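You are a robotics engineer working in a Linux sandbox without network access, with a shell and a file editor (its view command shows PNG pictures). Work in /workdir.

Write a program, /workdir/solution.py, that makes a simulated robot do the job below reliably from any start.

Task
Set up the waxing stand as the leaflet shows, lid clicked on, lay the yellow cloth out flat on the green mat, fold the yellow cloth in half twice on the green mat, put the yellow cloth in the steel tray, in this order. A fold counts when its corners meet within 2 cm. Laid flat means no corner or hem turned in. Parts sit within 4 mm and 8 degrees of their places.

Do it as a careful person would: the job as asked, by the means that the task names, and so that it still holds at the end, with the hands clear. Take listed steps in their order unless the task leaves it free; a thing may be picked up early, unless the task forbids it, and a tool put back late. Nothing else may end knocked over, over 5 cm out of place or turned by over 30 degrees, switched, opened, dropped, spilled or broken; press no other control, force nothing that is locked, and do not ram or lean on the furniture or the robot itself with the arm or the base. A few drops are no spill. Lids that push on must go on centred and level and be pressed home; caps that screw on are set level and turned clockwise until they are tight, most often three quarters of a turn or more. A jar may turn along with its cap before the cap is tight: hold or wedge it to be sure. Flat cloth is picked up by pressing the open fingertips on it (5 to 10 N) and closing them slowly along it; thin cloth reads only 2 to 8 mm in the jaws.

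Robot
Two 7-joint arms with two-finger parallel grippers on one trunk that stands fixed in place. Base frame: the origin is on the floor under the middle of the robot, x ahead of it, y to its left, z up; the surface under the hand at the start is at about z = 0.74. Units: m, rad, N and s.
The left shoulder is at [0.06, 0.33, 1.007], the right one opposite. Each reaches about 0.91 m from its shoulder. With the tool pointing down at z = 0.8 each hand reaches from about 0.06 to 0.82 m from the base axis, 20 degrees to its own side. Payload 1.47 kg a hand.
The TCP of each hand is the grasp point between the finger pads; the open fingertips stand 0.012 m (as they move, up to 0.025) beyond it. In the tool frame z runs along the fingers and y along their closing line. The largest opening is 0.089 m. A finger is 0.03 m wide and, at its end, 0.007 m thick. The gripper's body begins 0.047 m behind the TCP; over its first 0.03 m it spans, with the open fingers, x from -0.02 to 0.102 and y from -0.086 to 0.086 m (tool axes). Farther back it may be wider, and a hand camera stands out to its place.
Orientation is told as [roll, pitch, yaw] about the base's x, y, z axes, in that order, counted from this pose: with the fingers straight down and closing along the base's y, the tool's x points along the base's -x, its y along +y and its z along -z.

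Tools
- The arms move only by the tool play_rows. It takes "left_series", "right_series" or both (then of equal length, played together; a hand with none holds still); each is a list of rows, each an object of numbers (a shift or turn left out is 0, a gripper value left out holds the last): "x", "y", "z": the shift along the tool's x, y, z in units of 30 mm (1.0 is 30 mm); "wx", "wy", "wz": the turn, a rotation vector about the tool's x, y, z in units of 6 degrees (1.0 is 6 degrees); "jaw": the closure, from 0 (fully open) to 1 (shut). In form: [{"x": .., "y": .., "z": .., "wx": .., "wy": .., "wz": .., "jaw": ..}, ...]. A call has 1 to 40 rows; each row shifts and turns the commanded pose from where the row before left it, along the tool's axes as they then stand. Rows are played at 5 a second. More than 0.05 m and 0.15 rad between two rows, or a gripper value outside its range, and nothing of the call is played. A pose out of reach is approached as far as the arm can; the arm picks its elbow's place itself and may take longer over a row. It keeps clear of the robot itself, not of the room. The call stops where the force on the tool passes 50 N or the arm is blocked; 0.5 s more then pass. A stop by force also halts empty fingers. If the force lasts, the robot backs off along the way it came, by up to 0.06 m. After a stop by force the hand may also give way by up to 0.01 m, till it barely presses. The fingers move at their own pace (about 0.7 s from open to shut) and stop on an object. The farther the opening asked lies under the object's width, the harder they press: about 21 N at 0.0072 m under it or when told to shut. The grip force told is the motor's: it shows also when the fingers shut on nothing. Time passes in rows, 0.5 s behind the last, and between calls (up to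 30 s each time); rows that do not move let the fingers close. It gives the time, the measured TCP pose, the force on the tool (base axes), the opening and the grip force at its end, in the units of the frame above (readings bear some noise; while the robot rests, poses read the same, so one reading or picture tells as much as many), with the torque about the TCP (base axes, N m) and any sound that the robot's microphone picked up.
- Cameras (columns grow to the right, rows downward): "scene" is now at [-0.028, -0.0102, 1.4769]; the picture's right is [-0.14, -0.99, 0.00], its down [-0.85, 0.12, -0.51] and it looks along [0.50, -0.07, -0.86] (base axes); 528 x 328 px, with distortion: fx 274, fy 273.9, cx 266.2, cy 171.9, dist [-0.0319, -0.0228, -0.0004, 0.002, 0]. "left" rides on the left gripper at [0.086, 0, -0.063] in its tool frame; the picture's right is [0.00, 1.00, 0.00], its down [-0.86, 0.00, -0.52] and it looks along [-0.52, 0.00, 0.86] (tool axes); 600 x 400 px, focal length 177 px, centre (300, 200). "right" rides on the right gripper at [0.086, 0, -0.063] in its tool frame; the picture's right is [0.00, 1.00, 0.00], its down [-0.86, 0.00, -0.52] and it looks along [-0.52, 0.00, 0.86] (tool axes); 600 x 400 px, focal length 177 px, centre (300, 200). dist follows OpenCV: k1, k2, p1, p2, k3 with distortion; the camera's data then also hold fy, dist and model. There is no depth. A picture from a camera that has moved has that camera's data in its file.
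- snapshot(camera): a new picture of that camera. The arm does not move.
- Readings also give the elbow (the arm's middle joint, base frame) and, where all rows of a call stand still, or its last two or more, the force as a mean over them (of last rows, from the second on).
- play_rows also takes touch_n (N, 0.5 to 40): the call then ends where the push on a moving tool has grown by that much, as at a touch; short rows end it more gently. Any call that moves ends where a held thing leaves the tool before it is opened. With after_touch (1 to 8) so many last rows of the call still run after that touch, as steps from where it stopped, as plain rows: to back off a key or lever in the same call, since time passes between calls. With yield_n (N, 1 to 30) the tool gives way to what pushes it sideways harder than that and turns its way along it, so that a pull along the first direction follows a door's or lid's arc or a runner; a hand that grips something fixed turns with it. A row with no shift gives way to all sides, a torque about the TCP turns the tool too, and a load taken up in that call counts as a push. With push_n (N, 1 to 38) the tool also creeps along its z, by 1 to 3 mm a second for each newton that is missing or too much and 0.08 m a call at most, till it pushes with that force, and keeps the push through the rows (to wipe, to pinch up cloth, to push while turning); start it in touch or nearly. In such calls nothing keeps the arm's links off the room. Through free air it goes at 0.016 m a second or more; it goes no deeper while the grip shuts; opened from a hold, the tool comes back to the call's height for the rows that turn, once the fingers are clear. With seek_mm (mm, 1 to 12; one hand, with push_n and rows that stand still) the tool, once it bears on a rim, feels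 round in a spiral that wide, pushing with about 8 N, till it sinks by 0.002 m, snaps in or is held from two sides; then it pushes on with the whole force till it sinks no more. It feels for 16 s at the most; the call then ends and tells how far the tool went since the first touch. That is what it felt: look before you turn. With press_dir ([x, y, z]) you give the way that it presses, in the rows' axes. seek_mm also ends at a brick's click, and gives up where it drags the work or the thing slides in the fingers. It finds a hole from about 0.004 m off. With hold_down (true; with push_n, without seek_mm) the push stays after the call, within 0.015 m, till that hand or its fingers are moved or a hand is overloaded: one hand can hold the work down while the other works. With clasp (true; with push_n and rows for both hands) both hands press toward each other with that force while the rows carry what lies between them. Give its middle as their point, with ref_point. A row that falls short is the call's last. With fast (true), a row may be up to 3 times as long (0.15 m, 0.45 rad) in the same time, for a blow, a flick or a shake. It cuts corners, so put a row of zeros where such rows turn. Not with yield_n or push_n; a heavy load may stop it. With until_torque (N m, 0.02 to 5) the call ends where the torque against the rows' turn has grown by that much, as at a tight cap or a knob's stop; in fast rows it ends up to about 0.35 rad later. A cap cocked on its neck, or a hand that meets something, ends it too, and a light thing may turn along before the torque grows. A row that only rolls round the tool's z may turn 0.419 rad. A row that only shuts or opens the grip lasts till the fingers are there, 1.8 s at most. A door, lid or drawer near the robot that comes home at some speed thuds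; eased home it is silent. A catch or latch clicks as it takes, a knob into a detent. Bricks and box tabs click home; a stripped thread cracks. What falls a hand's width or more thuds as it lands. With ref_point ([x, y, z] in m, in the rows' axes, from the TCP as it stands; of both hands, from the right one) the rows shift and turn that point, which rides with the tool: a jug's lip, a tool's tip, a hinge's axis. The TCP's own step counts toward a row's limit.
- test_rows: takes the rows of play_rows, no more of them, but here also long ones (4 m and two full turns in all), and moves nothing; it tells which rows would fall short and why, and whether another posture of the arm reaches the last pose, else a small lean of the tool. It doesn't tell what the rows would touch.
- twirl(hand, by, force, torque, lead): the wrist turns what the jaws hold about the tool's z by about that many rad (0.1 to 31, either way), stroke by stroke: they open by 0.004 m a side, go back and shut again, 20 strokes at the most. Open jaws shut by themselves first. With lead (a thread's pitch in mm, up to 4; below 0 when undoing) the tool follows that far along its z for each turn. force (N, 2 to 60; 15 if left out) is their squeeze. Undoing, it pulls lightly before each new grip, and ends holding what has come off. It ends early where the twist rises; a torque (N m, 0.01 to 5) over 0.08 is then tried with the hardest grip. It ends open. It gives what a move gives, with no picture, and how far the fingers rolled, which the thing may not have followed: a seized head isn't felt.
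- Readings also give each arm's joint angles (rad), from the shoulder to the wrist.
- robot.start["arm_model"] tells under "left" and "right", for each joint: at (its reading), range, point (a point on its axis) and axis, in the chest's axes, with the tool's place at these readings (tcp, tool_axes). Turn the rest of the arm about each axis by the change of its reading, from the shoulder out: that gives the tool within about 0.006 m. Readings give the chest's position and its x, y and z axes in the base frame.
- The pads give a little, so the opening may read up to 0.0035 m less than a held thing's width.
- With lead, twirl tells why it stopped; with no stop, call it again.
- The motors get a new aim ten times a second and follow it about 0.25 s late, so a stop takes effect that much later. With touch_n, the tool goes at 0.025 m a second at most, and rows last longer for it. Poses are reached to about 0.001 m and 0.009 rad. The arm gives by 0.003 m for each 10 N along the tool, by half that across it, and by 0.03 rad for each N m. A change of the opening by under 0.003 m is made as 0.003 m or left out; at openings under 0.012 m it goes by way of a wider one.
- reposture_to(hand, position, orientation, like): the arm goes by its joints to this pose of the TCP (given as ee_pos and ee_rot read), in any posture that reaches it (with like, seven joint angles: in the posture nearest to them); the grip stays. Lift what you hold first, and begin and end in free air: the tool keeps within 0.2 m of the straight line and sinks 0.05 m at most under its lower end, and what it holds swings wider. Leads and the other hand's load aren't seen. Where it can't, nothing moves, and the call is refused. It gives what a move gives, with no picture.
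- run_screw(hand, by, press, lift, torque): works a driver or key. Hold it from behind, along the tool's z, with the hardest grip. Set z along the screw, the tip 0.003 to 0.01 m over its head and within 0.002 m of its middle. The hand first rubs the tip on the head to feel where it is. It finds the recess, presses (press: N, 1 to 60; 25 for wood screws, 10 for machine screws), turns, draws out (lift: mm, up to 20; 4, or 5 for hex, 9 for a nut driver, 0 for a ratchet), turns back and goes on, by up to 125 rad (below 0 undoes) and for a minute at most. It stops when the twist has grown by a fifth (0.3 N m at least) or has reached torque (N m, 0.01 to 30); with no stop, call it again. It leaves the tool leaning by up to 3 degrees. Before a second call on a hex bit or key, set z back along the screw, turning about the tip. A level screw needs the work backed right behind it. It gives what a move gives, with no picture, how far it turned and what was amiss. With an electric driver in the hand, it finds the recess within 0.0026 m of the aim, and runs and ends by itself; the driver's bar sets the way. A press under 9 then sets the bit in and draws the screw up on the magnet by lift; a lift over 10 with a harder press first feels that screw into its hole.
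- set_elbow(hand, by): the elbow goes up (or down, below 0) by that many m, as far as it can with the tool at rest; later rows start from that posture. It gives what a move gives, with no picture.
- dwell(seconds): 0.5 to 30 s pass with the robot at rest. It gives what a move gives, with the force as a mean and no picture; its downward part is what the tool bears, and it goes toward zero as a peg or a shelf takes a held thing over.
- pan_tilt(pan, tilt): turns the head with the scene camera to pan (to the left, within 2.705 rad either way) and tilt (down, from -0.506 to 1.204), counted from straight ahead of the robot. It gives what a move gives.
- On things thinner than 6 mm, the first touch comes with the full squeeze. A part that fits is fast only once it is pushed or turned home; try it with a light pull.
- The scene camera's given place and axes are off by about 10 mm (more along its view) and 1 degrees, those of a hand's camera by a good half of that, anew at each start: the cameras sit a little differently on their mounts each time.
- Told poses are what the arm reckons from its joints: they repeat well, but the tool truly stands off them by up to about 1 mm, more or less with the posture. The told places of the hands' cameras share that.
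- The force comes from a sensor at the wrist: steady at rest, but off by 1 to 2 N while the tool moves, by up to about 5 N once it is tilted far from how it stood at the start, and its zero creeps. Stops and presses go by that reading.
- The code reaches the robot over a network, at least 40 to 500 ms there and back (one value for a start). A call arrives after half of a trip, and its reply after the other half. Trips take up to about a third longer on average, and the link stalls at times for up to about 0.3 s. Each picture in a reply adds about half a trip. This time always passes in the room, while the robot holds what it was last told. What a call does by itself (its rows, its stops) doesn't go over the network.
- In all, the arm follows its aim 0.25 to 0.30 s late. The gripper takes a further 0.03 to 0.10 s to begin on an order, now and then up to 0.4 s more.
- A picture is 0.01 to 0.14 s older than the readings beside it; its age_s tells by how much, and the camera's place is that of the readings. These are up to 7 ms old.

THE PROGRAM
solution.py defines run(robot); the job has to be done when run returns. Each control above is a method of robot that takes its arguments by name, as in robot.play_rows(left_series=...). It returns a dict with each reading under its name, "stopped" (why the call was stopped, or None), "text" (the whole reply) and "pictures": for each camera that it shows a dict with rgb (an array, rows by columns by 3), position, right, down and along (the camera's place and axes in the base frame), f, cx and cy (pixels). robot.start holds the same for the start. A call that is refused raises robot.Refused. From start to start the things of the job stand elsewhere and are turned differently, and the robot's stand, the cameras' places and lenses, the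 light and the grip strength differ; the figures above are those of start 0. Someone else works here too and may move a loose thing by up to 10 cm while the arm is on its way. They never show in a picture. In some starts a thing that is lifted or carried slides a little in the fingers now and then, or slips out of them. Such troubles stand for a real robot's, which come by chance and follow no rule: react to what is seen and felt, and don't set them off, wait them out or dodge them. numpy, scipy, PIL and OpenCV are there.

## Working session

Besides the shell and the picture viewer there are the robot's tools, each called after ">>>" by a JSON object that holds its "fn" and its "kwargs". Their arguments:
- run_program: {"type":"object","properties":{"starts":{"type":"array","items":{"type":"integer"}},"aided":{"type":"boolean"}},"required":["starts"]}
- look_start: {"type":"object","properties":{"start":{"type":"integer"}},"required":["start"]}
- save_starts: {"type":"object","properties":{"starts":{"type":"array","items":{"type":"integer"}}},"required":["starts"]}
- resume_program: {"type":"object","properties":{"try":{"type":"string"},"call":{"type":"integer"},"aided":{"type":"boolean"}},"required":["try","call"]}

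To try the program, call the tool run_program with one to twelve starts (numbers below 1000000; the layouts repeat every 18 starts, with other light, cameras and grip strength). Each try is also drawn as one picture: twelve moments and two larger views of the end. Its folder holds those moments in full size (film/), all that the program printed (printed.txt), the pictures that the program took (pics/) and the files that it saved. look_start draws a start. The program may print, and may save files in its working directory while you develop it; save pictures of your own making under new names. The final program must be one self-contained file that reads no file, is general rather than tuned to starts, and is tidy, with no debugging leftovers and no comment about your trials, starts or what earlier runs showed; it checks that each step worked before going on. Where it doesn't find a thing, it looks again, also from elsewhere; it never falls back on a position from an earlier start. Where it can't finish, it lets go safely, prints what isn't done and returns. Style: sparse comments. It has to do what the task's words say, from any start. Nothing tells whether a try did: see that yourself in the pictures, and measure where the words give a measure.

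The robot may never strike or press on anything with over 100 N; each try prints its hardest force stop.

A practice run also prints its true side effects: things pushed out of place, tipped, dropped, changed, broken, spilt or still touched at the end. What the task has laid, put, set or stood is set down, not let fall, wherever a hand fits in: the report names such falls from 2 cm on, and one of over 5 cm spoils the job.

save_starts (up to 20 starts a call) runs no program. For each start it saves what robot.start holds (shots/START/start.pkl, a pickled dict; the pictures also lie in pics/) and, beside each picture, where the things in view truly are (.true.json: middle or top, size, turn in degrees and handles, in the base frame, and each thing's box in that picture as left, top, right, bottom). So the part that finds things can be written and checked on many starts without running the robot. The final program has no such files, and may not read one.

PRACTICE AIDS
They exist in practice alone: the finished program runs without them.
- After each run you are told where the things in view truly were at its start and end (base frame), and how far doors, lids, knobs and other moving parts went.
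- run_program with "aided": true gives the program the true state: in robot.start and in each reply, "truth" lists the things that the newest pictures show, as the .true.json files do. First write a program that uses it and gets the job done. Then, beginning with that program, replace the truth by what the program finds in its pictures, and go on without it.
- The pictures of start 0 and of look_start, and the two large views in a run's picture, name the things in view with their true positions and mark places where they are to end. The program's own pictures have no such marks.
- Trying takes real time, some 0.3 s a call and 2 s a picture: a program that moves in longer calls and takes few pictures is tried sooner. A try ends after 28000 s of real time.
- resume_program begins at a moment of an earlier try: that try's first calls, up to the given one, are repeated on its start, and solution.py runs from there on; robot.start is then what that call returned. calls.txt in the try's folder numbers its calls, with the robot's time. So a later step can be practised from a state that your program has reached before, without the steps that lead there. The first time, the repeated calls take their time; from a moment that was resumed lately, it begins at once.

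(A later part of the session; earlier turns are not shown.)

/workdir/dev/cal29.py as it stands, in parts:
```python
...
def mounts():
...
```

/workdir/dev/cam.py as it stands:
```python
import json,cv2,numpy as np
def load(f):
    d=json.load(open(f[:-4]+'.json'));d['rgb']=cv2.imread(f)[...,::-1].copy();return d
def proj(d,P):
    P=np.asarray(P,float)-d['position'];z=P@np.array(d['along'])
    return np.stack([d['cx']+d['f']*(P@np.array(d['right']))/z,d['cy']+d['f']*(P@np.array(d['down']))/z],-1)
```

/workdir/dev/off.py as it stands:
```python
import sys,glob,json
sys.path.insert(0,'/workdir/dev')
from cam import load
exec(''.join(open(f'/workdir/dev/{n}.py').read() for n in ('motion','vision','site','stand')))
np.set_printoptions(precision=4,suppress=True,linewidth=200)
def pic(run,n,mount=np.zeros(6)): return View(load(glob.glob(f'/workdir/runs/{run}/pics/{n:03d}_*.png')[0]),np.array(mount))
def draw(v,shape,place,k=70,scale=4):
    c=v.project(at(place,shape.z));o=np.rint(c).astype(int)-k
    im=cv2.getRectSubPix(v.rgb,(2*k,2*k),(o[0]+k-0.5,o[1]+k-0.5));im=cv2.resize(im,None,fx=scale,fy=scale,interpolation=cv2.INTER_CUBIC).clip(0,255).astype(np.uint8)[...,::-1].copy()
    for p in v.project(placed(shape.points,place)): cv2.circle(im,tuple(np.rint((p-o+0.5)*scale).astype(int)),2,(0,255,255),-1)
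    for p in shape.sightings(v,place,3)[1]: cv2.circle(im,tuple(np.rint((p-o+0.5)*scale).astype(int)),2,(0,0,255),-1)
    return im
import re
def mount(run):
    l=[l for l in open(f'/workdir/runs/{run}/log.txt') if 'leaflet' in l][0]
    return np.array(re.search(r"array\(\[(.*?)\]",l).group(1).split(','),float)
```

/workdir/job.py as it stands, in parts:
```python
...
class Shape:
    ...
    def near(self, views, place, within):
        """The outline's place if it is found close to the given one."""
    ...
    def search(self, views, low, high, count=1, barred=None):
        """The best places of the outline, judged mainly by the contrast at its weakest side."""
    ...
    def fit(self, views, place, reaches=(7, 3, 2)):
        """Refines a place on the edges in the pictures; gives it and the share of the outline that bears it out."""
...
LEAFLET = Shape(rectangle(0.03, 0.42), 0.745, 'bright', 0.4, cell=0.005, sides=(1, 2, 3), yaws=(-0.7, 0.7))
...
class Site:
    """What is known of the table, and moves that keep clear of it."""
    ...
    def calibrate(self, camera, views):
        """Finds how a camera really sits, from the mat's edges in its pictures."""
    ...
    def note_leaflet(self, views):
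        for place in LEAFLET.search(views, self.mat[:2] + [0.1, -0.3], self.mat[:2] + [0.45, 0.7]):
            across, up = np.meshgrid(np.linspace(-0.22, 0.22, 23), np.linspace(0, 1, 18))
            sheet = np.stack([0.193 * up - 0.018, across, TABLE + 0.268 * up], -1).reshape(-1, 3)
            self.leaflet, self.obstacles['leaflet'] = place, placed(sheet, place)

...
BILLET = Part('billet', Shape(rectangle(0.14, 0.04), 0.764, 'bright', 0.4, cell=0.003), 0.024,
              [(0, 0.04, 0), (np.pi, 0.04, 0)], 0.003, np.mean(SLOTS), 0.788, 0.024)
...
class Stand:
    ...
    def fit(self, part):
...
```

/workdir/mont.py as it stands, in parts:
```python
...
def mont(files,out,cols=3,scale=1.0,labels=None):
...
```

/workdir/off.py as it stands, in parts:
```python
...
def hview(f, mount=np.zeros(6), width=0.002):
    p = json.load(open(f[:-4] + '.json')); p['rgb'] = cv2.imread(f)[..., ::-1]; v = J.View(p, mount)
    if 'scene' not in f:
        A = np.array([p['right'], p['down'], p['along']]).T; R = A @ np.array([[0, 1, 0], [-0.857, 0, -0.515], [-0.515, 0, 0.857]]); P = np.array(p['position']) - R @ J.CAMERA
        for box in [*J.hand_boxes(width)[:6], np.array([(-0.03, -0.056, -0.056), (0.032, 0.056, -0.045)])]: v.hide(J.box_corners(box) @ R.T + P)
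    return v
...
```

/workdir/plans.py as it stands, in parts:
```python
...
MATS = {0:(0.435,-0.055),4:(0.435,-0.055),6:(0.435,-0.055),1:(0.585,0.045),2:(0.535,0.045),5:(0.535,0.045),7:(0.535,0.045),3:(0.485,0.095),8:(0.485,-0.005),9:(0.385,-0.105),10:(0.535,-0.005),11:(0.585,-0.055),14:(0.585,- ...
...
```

View /workdir/runs/125_start185/film.png

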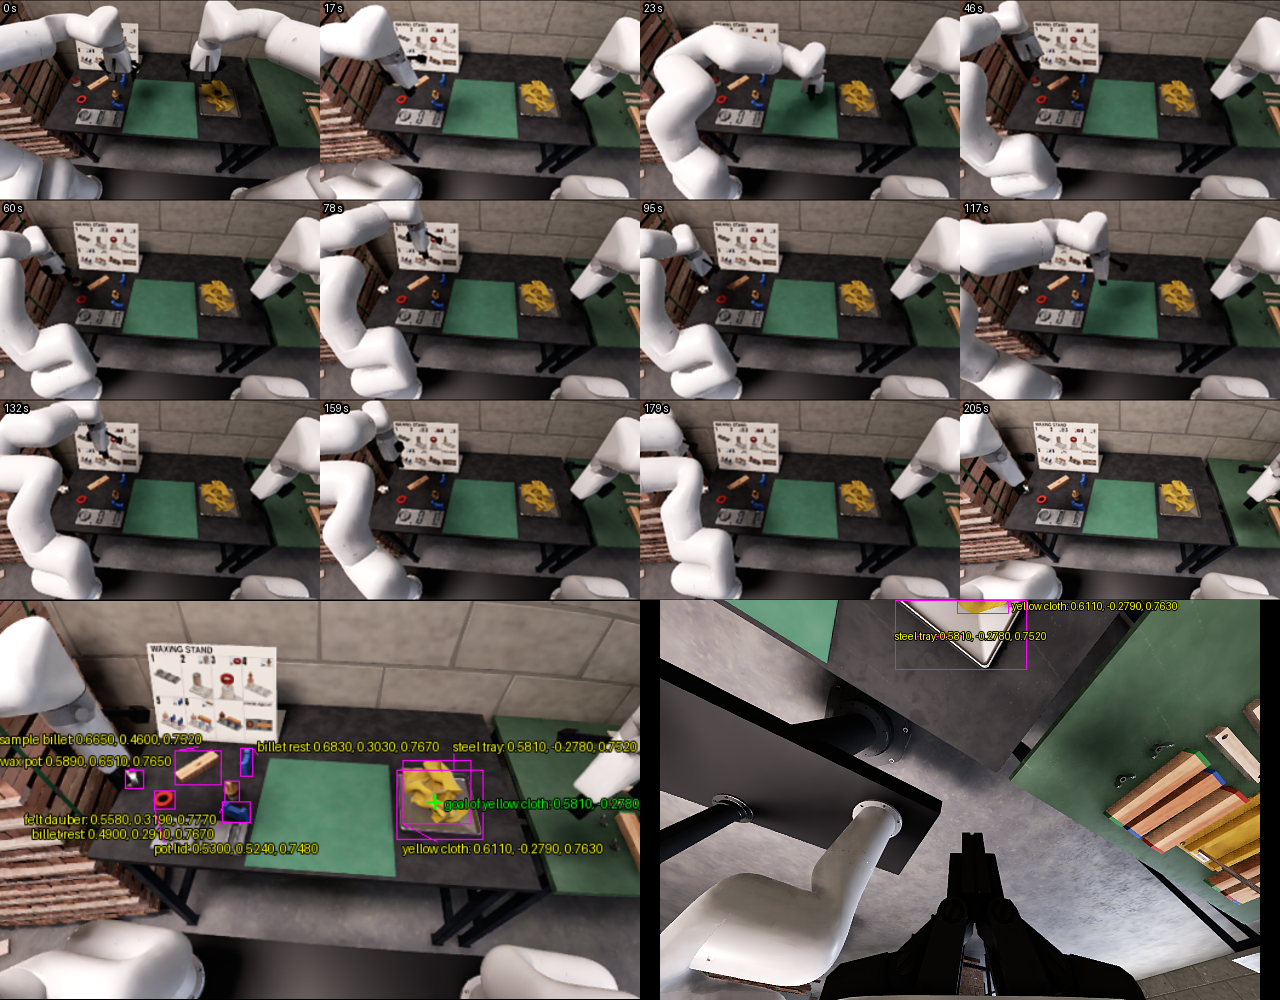

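View /workdir/runs/125_start191/film.png

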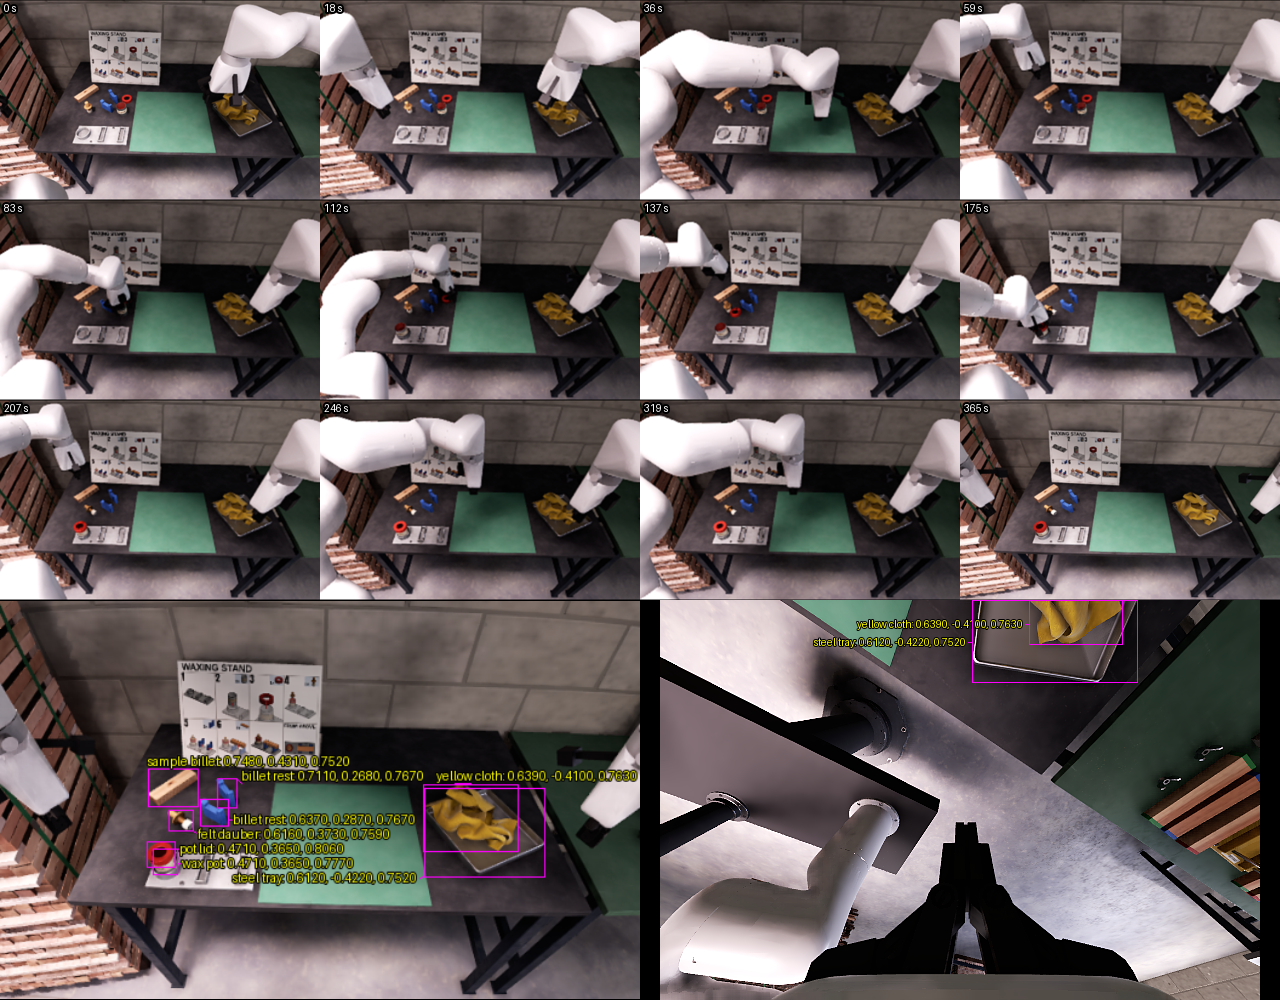

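```bash
cd /workdir && cat mont.py | head -20; P=runs/125_start183/pics; python3 mont.py m1.png 3 0.85 $P/025_left.png $P/027_left.png $P/030_left.png $P/161_left.png $P/163_left.png $P/165_left.png $P/168_left.png $P/170_left.png $P/172_left.png; sed -n '/^class Shape/,/^class Site/p' job.py; sed -n '/def note_leaflet/,/^PLATE_TOP/p' job.py
```

```text
import cv2,numpy as np,sys
def mont(files,out,cols=3,scale=1.0,labels=None):
    ims=[]
    for i,f in enumerate(files):
        im=cv2.imread(f) if isinstance(f,str) else f
        if scale!=1: im=cv2.resize(im,None,fx=scale,fy=scale,interpolation=cv2.INTER_CUBIC if scale>1 else cv2.INTER_AREA)
        im=im.copy()
        l=labels[i] if labels else (f[-28:] if isinstance(f,str) else str(i))
        cv2.putText(im,l,(3,14),0,0.45,(0,255,255),1)
        ims.append(im)
    h=max(i.shape[0] for i in ims);w=max(i.shape[1] for i in ims)
    rows=(len(ims)+cols-1)//cols
    M=np.zeros((rows*h,cols*w,3),np.uint8)
    for k,im in enumerate(ims):
        M[k//cols*h:k//cols*h+im.shape[0],k%cols*w:k%cols*w+im.shape[1]]=im
    cv2.imwrite(out,M)
if __name__=='__main__':
    mont(sys.argv[4:],sys.argv[1],int(sys.argv[2]),float(sys.argv[3]))
class Shape:
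    """The outline of a thing's top, and the colour in which it stands out."""

    def __init__(self, outline, z, tone, least, solid_from=None, cell=0.002, sides=range(4), yaws=None, rim=False):
        self.outline, self.z, self.tone, self.least, self.cell, self.sides = outline, z, tone, least, cell, sides
        self.edge = 'dark' if rim else tone
        self.cues = [(tone, (1, 0, -1))] + [('dark', (0.5, -1, 0.5))] * rim
        self.radius = np.linalg.norm(outline, axis=1).max()
        self.round = len(outline) > 4
        self.yaws = [0.0] if self.round else np.arange(*(yaws or (0, np.pi)), 2 * cell / self.radius)
        self.levels = [z] if solid_from is None else [solid_from, (solid_from + z) / 2, z]
        spacing = min(0.005, self.radius / 20)
        self.points, self.ways = along_outline(level(outline, z), spacing, 0 if self.round else 0.002)
        self.outward = self.ways[:, 1::-1] * [1, -1]
        self.side = np.rint(np.arctan2(self.outward[:, 1], self.outward[:, 0]) / (np.pi / 2)).astype(int) % 4

    def lifted(self, rise):
        shape = copy.copy(self)
        shape.z, shape.points, shape.levels = self.z + rise, self.points + rise * UP, [z + rise for z in self.levels]
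        return shape

    def near(self, views, place, within):
        """The outline's place if it is found close to the given one."""
        starts = self.search(views, place[:2] - within - self.cell, place[:2] + within + self.cell)
        for start, least in [(start, 0.55) for start in starts] + [(place, 0.8)]:
            found, share = self.fit(views, start)
            if share > least:
                return found
        return None

    def laid_out(self, views, plan, tone):
        laid = np.array([np.min([plan.of(v, v.tone(tone), z) for z in self.levels], 0) for v in views])
        seen = np.isfinite(laid).sum(0)
        nearest = ndimage.distance_transform_edt(seen == 0, return_distances=False, return_indices=True)
        image = np.nansum(laid, 0) / np.maximum(seen, 1)
        return cv2.GaussianBlur((image[tuple(nearest)] if seen.any() else image).astype(np.float32), (0, 0), 0.7)

    def search(self, views, low, high, count=1, barred=None):
        """The best places of the outline, judged mainly by the contrast at its weakest side."""
        cell, half = self.cell, int(self.radius / self.cell) + 4
        plan = Plan(np.subtract(low, half * cell), np.add(high, half * cell), cell)
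        cues = [(self.laid_out(views, plan, tone), weights) for tone, weights in self.cues]
        best, turn = np.full(plan.xy.shape[:2], -9.0), np.zeros(plan.xy.shape[:2])
        for yaw in self.yaws:
            scores = np.zeros((len(self.sides),) + best.shape)
            for score, side in zip(scores, self.sides):
                for image, weights in cues:
                    kernel = np.zeros((2 * half + 1,) * 2, np.float32)
                    for offset, weight in zip((-1.8, 0, 1.8), weights):
                        points = (self.points[:, :2] + offset * cell * self.outward)[self.side == side]
                        cells = np.rint(turned(points, yaw) / cell).astype(int) + half
                        np.add.at(kernel, tuple(cells.T), weight / len(points))
                    score += cv2.filter2D(image, -1, kernel)
            score = 0.8 * scores.min(0) + 0.2 * scores.mean(0)
            turn[score > best] = yaw
            best = np.maximum(best, score)
        best[np.any((plan.xy < low) | (plan.xy > high), -1)] = -9
        if barred:
            best[barred(plan.xy)] = -9
        found = []
        while len(found) < count and best.max() > self.least:
            i = np.unravel_index(best.argmax(), best.shape)
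            found.append(np.r_[plan.xy[i], turn[i]])
            best[np.linalg.norm(plan.xy - plan.xy[i], axis=-1) < 0.035] = -9
        return found

    def sightings(self, view, place, reach, all_sides=False):
        """Edge points for the sides that face away from the camera: only they are true outlines."""
        points = placed(self.points, place)
        good, found, normal = view.edges(view.tone(self.edge, linear=True), points, turned(self.ways, place[2]), reach)
        away = np.sum(turned(self.outward, place[2]) * (view.position - points)[:, :2], 1) < 0.004
        away = (away | all_sides) & view.shows(view.project(points))
        good &= away
        return self.points[good], found[good], normal[good], away.sum()

    @staticmethod
    def misfit(views, sightings, place):
        return np.concatenate([np.sum((v.project(placed(points, place)) - found) * normal, 1)
                               for v, (points, found, normal, _) in zip(views, sightings)])

    def fit(self, views, place, reaches=(7, 3, 2)):
        """Refines a place on the edges in the pictures; gives it and the share of the outline that bears it out."""
        for reach in reaches:
            seen, start = [self.sightings(v, place, reach) for v in views], np.array(place, float)
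            result = least_squares(lambda p: np.r_[self.misfit(views, seen, p), (p - start) * [50, 50, 2]], start,
                                   loss='cauchy', f_scale=reach / 4, x_scale=[0.002, 0.002, 0.03])
            place = result.x
        shown = max(sum(s[3] for s in seen), 0.25 * len(self.points))
        return place, np.sum(np.abs(result.fun[:-3]) < 1.5) / shown


MAT = Shape(rectangle(MAT_SIDE, MAT_SIDE), MAT_TOP, 'green', 0.15, cell=0.007, yaws=(-0.8, 0.8))
PLATE = Shape(rectangle(0.25, 0.1), 0.748, 'bright', 0.3, cell=0.004)
LEAFLET = Shape(rectangle(0.03, 0.42), 0.745, 'bright', 0.4, cell=0.005, sides=(1, 2, 3), yaws=(-0.7, 0.7))
TRAY = Shape(rectangle(0.218, 0.218), 0.765, 'pale', 0.11, cell=0.003, yaws=(-np.pi / 4, np.pi / 4))
TRAY.cues = [('pale', (-0.5, 1, -0.5))]
CAMERA = np.array([0.086, 0, -0.063])
PARK_JOINTS = [-0.3, -0.3, 0.0, 2.3, 0.0, 1.1, -0.85]


def prism(outline, place, low, high):
    points = along_outline(outline, 0.008)[0]
    heights = np.linspace(low, high, int((high - low) / 0.012) + 2)
    return placed(np.concatenate([level(points, z) for z in heights]), place)


def strain(hand, pose):
    """What a pose costs the arm; infinite out of reach."""
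    span = stretch(hand, pose)
    if not 0.135 < span < ARM_SPAN or wrist_room(hand, pose.p, pose.yaw) < 0.12:
        return np.inf
    return 40 * max(0, 0.19 - span) + 20 * max(0, span - 0.6) + 2.5 * np.linalg.norm(pose.lean)


def own_yaw(hand, p, yaw):
    """The same yaw, counted as the hand's last joint can take it."""
    middle = azimuth(hand, p) + SIDE[hand] * np.pi
    return middle + wrap(yaw - middle)


def drawn_in(hand, pose):
    while stretch(hand, pose) > ARM_SPAN:
        pose = pose.shifted(at(-0.005 * heading(azimuth(hand, pose.p)), 0))
    return pose


class Site:
    def note_leaflet(self, views):
        for place in LEAFLET.search(views, self.mat[:2] + [0.1, -0.3], self.mat[:2] + [0.45, 0.7]):
            across, up = np.meshgrid(np.linspace(-0.22, 0.22, 23), np.linspace(0, 1, 18))
            sheet = np.stack([0.193 * up - 0.018, across, TABLE + 0.268 * up], -1).reshape(-1, 3)
            self.leaflet, self.obstacles['leaflet'] = place, placed(sheet, place)

    def behind_leaflet(self, xy):
        if self.leaflet is None:
            return np.zeros(xy.shape[:-1], bool)
        ahead, aside = np.moveaxis(turned(xy - self.leaflet[:2], -self.leaflet[2]), -1, 0)
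        return (ahead > -0.02) & (np.abs(aside) < 0.21 + 0.2 * ahead)


PLATE_TOP = 0.748
```

View /workdir/m1.png

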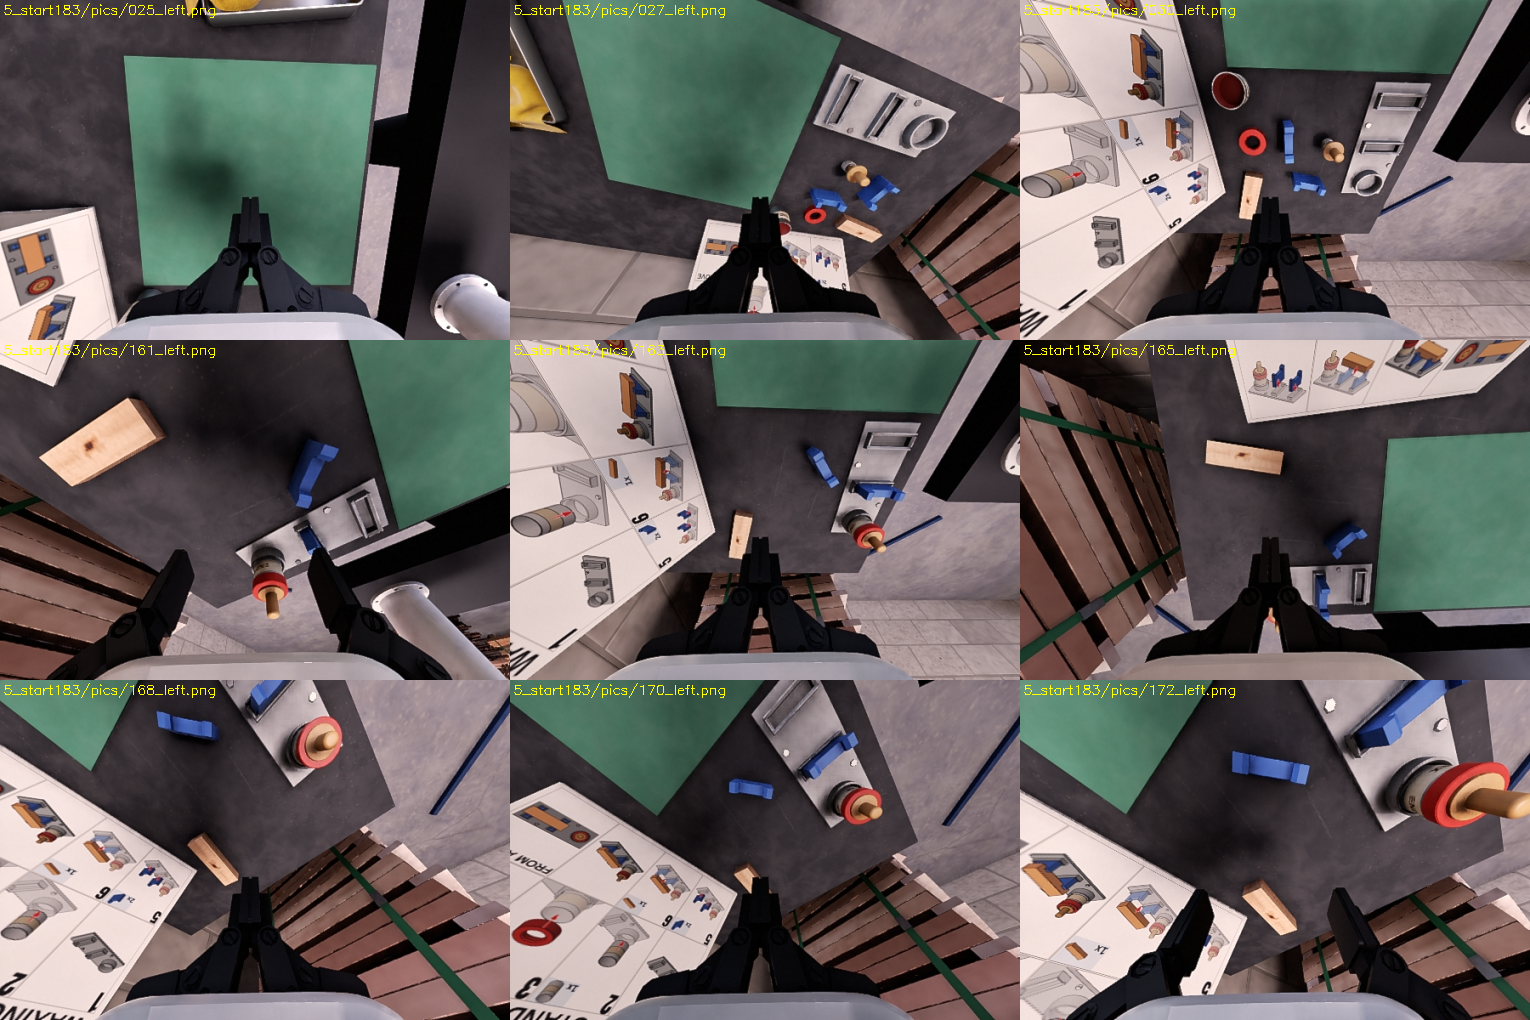

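```bash
cd /workdir && cat > b183.py <<'E'
import off, plans, json, numpy as np, glob
J=off.J
d='runs/125_start183/pics/'
site=J.Site(None); site.mat=np.r_[plans.MATS[183%18],0]
fs=sorted(glob.glob(d+'*_left.png'))[1:]
print(site.calibrate('left',[off.hview(f) for f in fs[:5]]))
V=lambda n,w=0.002: off.hview(d+'%03d_left.png'%n, site.mounts['left'],w)
site.note_leaflet([V(30),V(32),V(35)]); print('leaflet',site.leaflet)
lo,hi=site.mat[:2]+[-0.2,-0.15],site.mat[:2]+[0.36,0.63]
S=J.BILLET.shape
for f in fs:
    n=int(f[-12:-9])
    if n<189 and n>36: continue
    v=V(n); p=np.array([0.655,0.567,np.radians(-101)])
    print(n, v.position.round(3), [x.round(3) for x in S.search([v],lo,hi,2,site.behind_leaflet)], S.near([v],p,0.02), round(S.fit([v],p)[1],2))
E
timeout 100 python3 b183.py; P=runs/125_start183/pics; python3 mont.py m1.png 3 0.7 $P/189_left.png $P/191_left.png $P/194_left.png $P/196_left.png $P/198_left.png $P/200_left.png $P/202_left.png $P/205_left.png $P/208_left.png
```

```text
True
leaflet [ 0.6952033   0.70431663 -0.32001573]
17 [0.541 0.287 1.022] [array([0.405, 0.451, 3.049])] None 0.0
20 [0.54  0.037 0.942] [array([0.357, 0.301, 3.132]), array([0.294, 0.163, 1.483])] None 0.0
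22 [ 0.385 -0.015  0.994] [] None 0.0
25 [0.485 0.036 0.995] [] None 0.0
27 [0.382 0.189 1.043] [] [0.65707403 0.56809065 1.37415999] 1.0
30 [0.604 0.309 1.053] [] [0.65646896 0.56693298 1.37017192] 0.95
32 [0.609 0.511 1.054] [] [0.655872   0.56620669 1.37382552] 1.0
35 [0.451 0.471 1.053] [] [0.65653266 0.56654639 1.37146411] 1.0
189 [0.604 0.308 1.051] [] [0.65627039 0.56682405 1.37011805] 0.92
191 [0.609 0.511 1.053] [] [0.65607396 0.56618675 1.37365162] 1.0
194 [0.452 0.471 1.052] [] [0.65660611 0.56658016 1.37226352] 0.98
196 [0.449 0.362 1.053] [] None 0.48
198 [0.582 0.141 1.052] [array([0.357, 0.457, 3.049]), array([0.765, 0.208, 1.401])] [0.65582218 0.56714771 1.3766029 ] 1.0
200 [0.669 0.392 1.053] [] [0.65530926 0.5663487  1.37313202] 1.0
202 [0.537 0.598 1.052] [array([0.285, 0.421, 1.154]), array([0.366, 0.373, 0.412])] [0.65587189 0.5660499  1.3735678 ] 1.0
205 [0.456 0.369 1.052] [] None 0.0
208 [0.434 0.088 1.052] [] [0.65527131 0.56558839 1.37294324] 1.0
210 [0.54  0.341 1.052] [array([0.285, 0.274, 1.236])] None 0.0
214 [0.453 0.538 1.052] [] [0.65527536 0.56611155 1.37451095] 1.0
217 [0.451 0.359 1.052] [] [0.65614996 0.56654106 1.37390162] 1.0
219 [0.604 0.308 1.051] [] [0.65604099 0.56612465 1.37045322] 0.87
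221 [0.609 0.511 1.053] [] [0.65595562 0.56589115 1.37443685] 1.0
223 [0.451 0.471 1.053] [] [0.65618854 0.56658833 1.37168402] 0.98
226 [0.449 0.361 1.053] [] None 0.48
228 [0.582 0.139 1.052] [array([0.36 , 0.457, 3.049]), array([0.411, 0.409, 1.648])] [0.65567429 0.56702122 1.37631103] 1.0
230 [0.668 0.391 1.053] [] [0.65512454 0.56575937 1.37416482] 1.0
233 [0.537 0.597 1.052] [array([0.285, 0.421, 1.154]), array([0.366, 0.373, 0.412])] [0.65543894 0.56584792 1.37411807] 1.0
236 [0.455 0.368 1.052] [] None 0.0
240 [0.434 0.088 1.053] [] [0.65609942 0.5669399  1.3741614 ] 1.0
242 [0.54  0.341 1.052] [array([0.285, 0.277, 1.236])] None 0.0
244 [0.453 0.537 1.051] [] [0.65607264 0.56610814 1.37489641] 1.0
246 [0.451 0.358 1.052] [] [0.65574745 0.56632372 1.37376002] 1.0
248 [0.604 0.307 1.051] [] [0.65604951 0.56665617 1.37077614] 0.82
250 [0.607 0.51  1.053] [] [0.65599678 0.56582522 1.3738107 ] 1.0
253 [0.45  0.47  1.053] [] [0.65647874 0.56642906 1.37077186] 0.98
255 [0.448 0.36  1.053] [] None 0.48
```

View /workdir/m1.png

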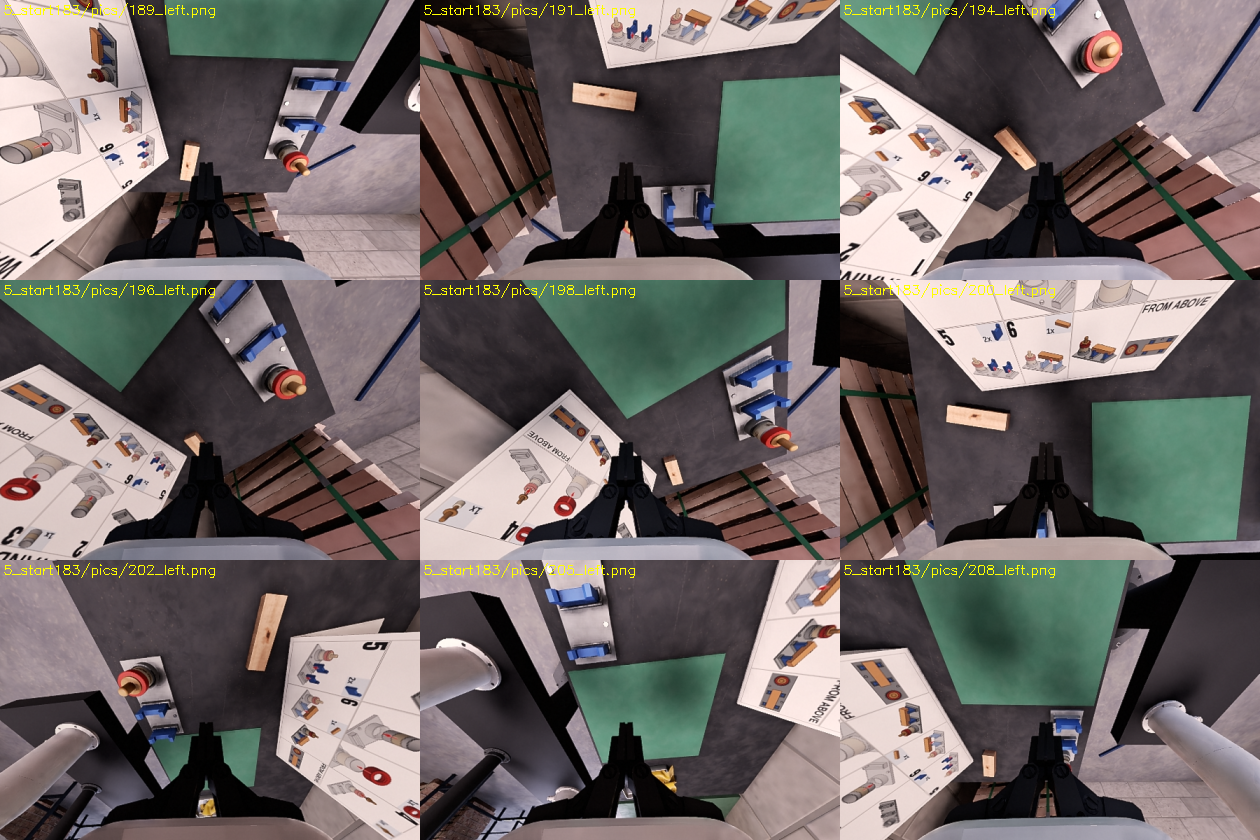

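```bash
cd /workdir && cat > leaf.py <<'E'
import off, plans, json, numpy as np, glob, sys
J=off.J
run=sys.argv[1]; s=int(run.split('start')[1]); d='runs/'+run+'/pics/'
site=J.Site(None); site.mat=np.r_[plans.MATS[s%18],0]
fs=sorted(glob.glob(d+'*_left.png'))[1:]
site.calibrate('left',[off.hview(f) for f in fs[:5]])
vs=[off.hview(f,site.mounts['left']) for f in fs[4:8]]
out=[]
for hi in (0.7,0.45):
    out.append([(p-site.mat).round(3).tolist() for p in J.LEAFLET.search(vs, site.mat[:2]+[0.1,-0.3], site.mat[:2]+[0.45,hi])])
print(run,*out)
E
nproc; ls runs | grep -E '^12[35]_' | OMP_NUM_THREADS=1 timeout 100 xargs -P 12 -n1 python3 leaf.py | sort; sed -n '/def study_mat/,/def note_leaflet/p' job.py
for s in 187 184 180 186; do ls runs/125_start$s/pics | grep png | tail -9 | tr '\n' ' '; echo; done; sed -n '/def stow/,/def outline/p' job.py
```

```text
2
123_start168 [[0.275, 0.31, 0.059]] [[0.275, 0.31, 0.059]]
123_start169 [[0.26, 0.31, -0.083]] [[0.26, 0.31, -0.083]]
123_start170 [[0.275, 0.355, -0.082]] [[0.275, 0.355, -0.082]]
123_start171 [[0.26, 0.26, 0.156]] [[0.26, 0.26, 0.156]]
123_start172 [[0.285, 0.295, 0.06]] [[0.285, 0.295, 0.06]]
123_start173 [[0.275, 0.28, -0.037]] [[0.275, 0.28, -0.037]]
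123_start174 [[0.29, 0.375, 0.061]] [[0.29, 0.375, 0.061]]
123_start175 [[0.235, 0.275, 0.107]] [[0.235, 0.275, 0.107]]
123_start176 [[0.28, 0.245, 0.059]] [[0.28, 0.245, 0.059]]
123_start177 [[0.265, 0.39, -0.036]] [[0.265, 0.39, -0.036]]
123_start178 [[0.25, 0.225, 0.061]] [[0.25, 0.225, 0.061]]
123_start179 [[0.285, 0.395, 0.061]] [[0.285, 0.395, 0.061]]
125_start180 [[0.27, 0.205, -0.034]] [[0.27, 0.205, -0.034]]
125_start181 [[0.29, 0.255, -0.034]] [[0.29, 0.255, -0.034]]
125_start182 [[0.25, 0.4, 0.061]] [[0.25, 0.4, 0.061]]
125_start183 [[0.265, 0.255, 0.06]] [[0.265, 0.255, 0.06]]
125_start184 [[0.29, 0.25, -0.033]] [[0.29, 0.25, -0.033]]
125_start185 [[0.275, 0.4, -0.035]] [[0.275, 0.4, -0.035]]
125_start186 [[0.275, 0.31, 0.012]] [[0.275, 0.31, 0.012]]
125_start187 [[0.26, 0.31, -0.083]] [[0.26, 0.31, -0.083]]
125_start188 [[0.275, 0.355, -0.078]] [[0.275, 0.355, -0.078]]
125_start189 [[0.26, 0.26, 0.155]] [[0.26, 0.26, 0.155]]
125_start190 [[0.285, 0.295, 0.061]] [[0.285, 0.295, 0.061]]
125_start191 [[0.275, 0.28, -0.036]] [[0.275, 0.28, -0.036]]
    def study_mat(self, hand):
        side, views = SIDE[hand], []
        for attempt in range(2):
            for ahead, aside, height, yaw, lean in ((0.05, 0.2, 0.28, 3.1, 0), (0.05, -0.05, 0.2, 3.1, 0),
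                                                    (-0.1, -0.1, 0.25, 1.6, 0), (0.0, -0.05, 0.25, 1.6, 0.4),
                                                    (-0.1, 0.1, 0.3, 0.3, 0)):
                point = at(self.mat[:2] + [ahead, side * aside], TABLE + height + 0.03 * attempt)
                views.append(self.look_from(hand, point, side * yaw, np.array([0, -side * lean]), jaw=1))
            if self.calibrate(hand, views):
                return views
        raise Trouble(f'the {hand} camera does not show the mat clearly')

    def note_leaflet(self, views):
302_right.png 311_left.png 312_right.png 332_left.png 333_right.png 343_left.png 344_right.png 348_right.png 361_right.png 
409_right.png 418_left.png 419_right.png 442_left.png 443_right.png 453_left.png 454_right.png 458_right.png 472_right.png 
326_right.png 335_left.png 336_right.png 353_left.png 354_right.png 365_left.png 366_right.png 370_right.png 385_right.png 
317_right.png 327_left.png 328_right.png 344_left.png 345_right.png 356_left.png 357_right.png 360_right.png 374_right.png 
    def stow(self, seen, deep):
        """Takes the folded cloth across the middle of its last fold and draws it over the rim into the tray."""
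        body, meets = self.body, seen.corners(begin=0.015, end=0.07)[1]
        fold, hem = (meets[0] + meets[3]) / 2, (meets[1] + meets[2]) / 2
        inward = unit(hem - fold)
        edge = seen.crossing(fold, -inward)
        pinch = Pinch(edge - 0.012 * inward, edge + deep * inward, -np.pi, shift=(deep + 0.012) / 2, step=0.004)
        if not self.pinch({'right': pinch}, push=7, top=LYING + 0.004, firm=0):
            return False
        turn = wrap(self.tray[2] - bearing(inward), np.pi / 2)
        way, yaw, self.whereabouts = -turned(inward, turn), body.aim['right'].yaw + turn, self.tray[:2]
        for back, z in ((0.2, 0.05), (0.14, 0.055), (0.02, 0.045), (0, 0.012)):
            point = at(self.tray[:2] + (CLOTH / 4 - 0.018 - back) * way, MAT_TOP + SHUT + z)
            self.carry({'right': [self.held('right', point, yaw)]}, step=0.015)
        body.grip(['right'], [jaw_for(0.02)])
        body.go('right', drawn_in('right', body.aim['right'].shifted(at(0.005 * way, 0.06))), step=0.012)
        return True

    def put_down(self):
        """Lets go; cloth that still hangs from a hand is drawn out over the mat first."""
        body = self.body
        hands = [h for h in HANDS if self.holding(h) and body.width(h) < 0.015 and body.aim[h].p[2] > 0.85]
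        if hands:
            hand, other = hands[-1], HANDS[hands[-1] == 'left']
            self.let_go(other)
            self.aside(other)
            with suppress(Mishap):
                self.trail(hand, body.aim[hand].yaw)
        self.let_go(*HANDS)

    @staticmethod
    def outline(seen, **options):
```

```bash
cd /workdir && cat > b183.py <<'E'
import off, plans, json, numpy as np, glob, copy
J=off.J
d='runs/125_start183/pics/'
site=J.Site(None); site.mat=np.r_[plans.MATS[183%18],0]
fs=sorted(glob.glob(d+'*_left.png'))[1:]
print(site.calibrate('left',[off.hview(f) for f in fs[:8]]))
V=lambda n,w=0.002: off.hview(d+'%03d_left.png'%n, site.mounts['left'],w)
site.note_leaflet([V(30),V(32),V(35),V(27)]); print('leaflet',site.leaflet)
lo,hi=site.mat[:2]+[-0.2,-0.15],site.mat[:2]+[0.36,0.63]
S=J.BILLET.shape
for ns in ([30,32,35],[163,165,168],[163,165,168,170],[189,191,194,196],[198,200,202,205],[208,210,214,217],[191],[200]):
    vs=[V(n) for n in ns]; r=[]
    for least in np.arange(0.1,1.5,0.05):
        T=copy.copy(S); T.least=least
        if not T.search(vs,np.array([0.63,0.54]),np.array([0.68,0.6])): break
    print(ns, round(least,2), [x.round(3) for x in S.search(vs,lo,hi,2,site.behind_leaflet)])
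E
timeout 100 python3 b183.py; sed -n 125,160p runs/125_start183/calls.txt | tr '\n' ';'
python3 - <<'E'
import cv2,numpy as np
from mont import mont
fs=[];L=[]
for s,ns in ((187,('343_left','344_right','361_right')),(184,('453_left','454_right','472_right')),(180,('365_left','366_right','385_right'))):
    for n in ns:
        im=cv2.imread(f'runs/125_start{s}/pics/{n}.png'); h=cv2.cvtColor(im,cv2.COLOR_BGR2HSV)
        m=((h[...,0]>15)&(h[...,0]<35)&(h[...,1]>130)&(h[...,2]>60)).astype(np.uint8)
        k,lab,st,c=cv2.connectedComponentsWithStats(m); i=1+st[1:,4].argmax(); x,y=c[i].astype(int)
        pad=cv2.copyMakeBorder(im,100,100,100,100,0); fs.append(pad[y+15:y+185,x+15:x+185]); L.append(f'{s} {n}')
mont(fs,'m1.png',3,2.7,L)
E
```

```text
True
leaflet [0.75018239 0.34432459 0.10746657]
[30, 32, 35] 1.05 [array([0.654, 0.565, 1.401])]
[163, 165, 168] 1.05 [array([0.654, 0.565, 1.401])]
[163, 165, 168, 170] 1.05 [array([0.654, 0.565, 1.401])]
[189, 191, 194, 196] 1.0 [array([0.654, 0.565, 1.319]), array([0.285, 0.268, 1.236])]
[198, 200, 202, 205] 1.1 [array([0.654, 0.565, 1.401])]
[208, 210, 214, 217] 0.85 [array([0.651, 0.565, 1.401])]
[191] 1.3 [array([0.657, 0.565, 1.401])]
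[200] 1.15 [array([0.654, 0.565, 1.401])]
125 251.0 s snapshot;126 254.0 s play_rows;127 256.6 s play_rows;128 257.6 s play_rows;129 258.7 s play_rows;130 261.3 s play_rows;131 263.6 s play_rows;132 263.9 s snapshot;133 268.2 s play_rows;134 268.4 s snapshot;135 272.5 s play_rows;136 272.7 s snapshot;137 278.0 s play_rows;138 278.2 s snapshot;139 280.7 s play_rows;140 280.9 s snapshot;141 285.5 s play_rows;142 285.7 s snapshot;143 290.3 s play_rows;144 290.5 s snapshot;145 293.6 s play_rows;146 295.5 s play_rows;147 296.5 s play_rows;148 297.8 s play_rows;149 301.1 s play_rows;150 304.4 s play_rows;151 305.5 s play_rows;152 307.5 s play_rows;153 309.1 s play_rows;154 311.4 s play_rows;155 311.6 s snapshot;156 316.4 s play_rows;157 316.6 s snapshot;158 320.6 s play_rows;159 320.9 s snapshot;160 326.1 s play_rows;
```

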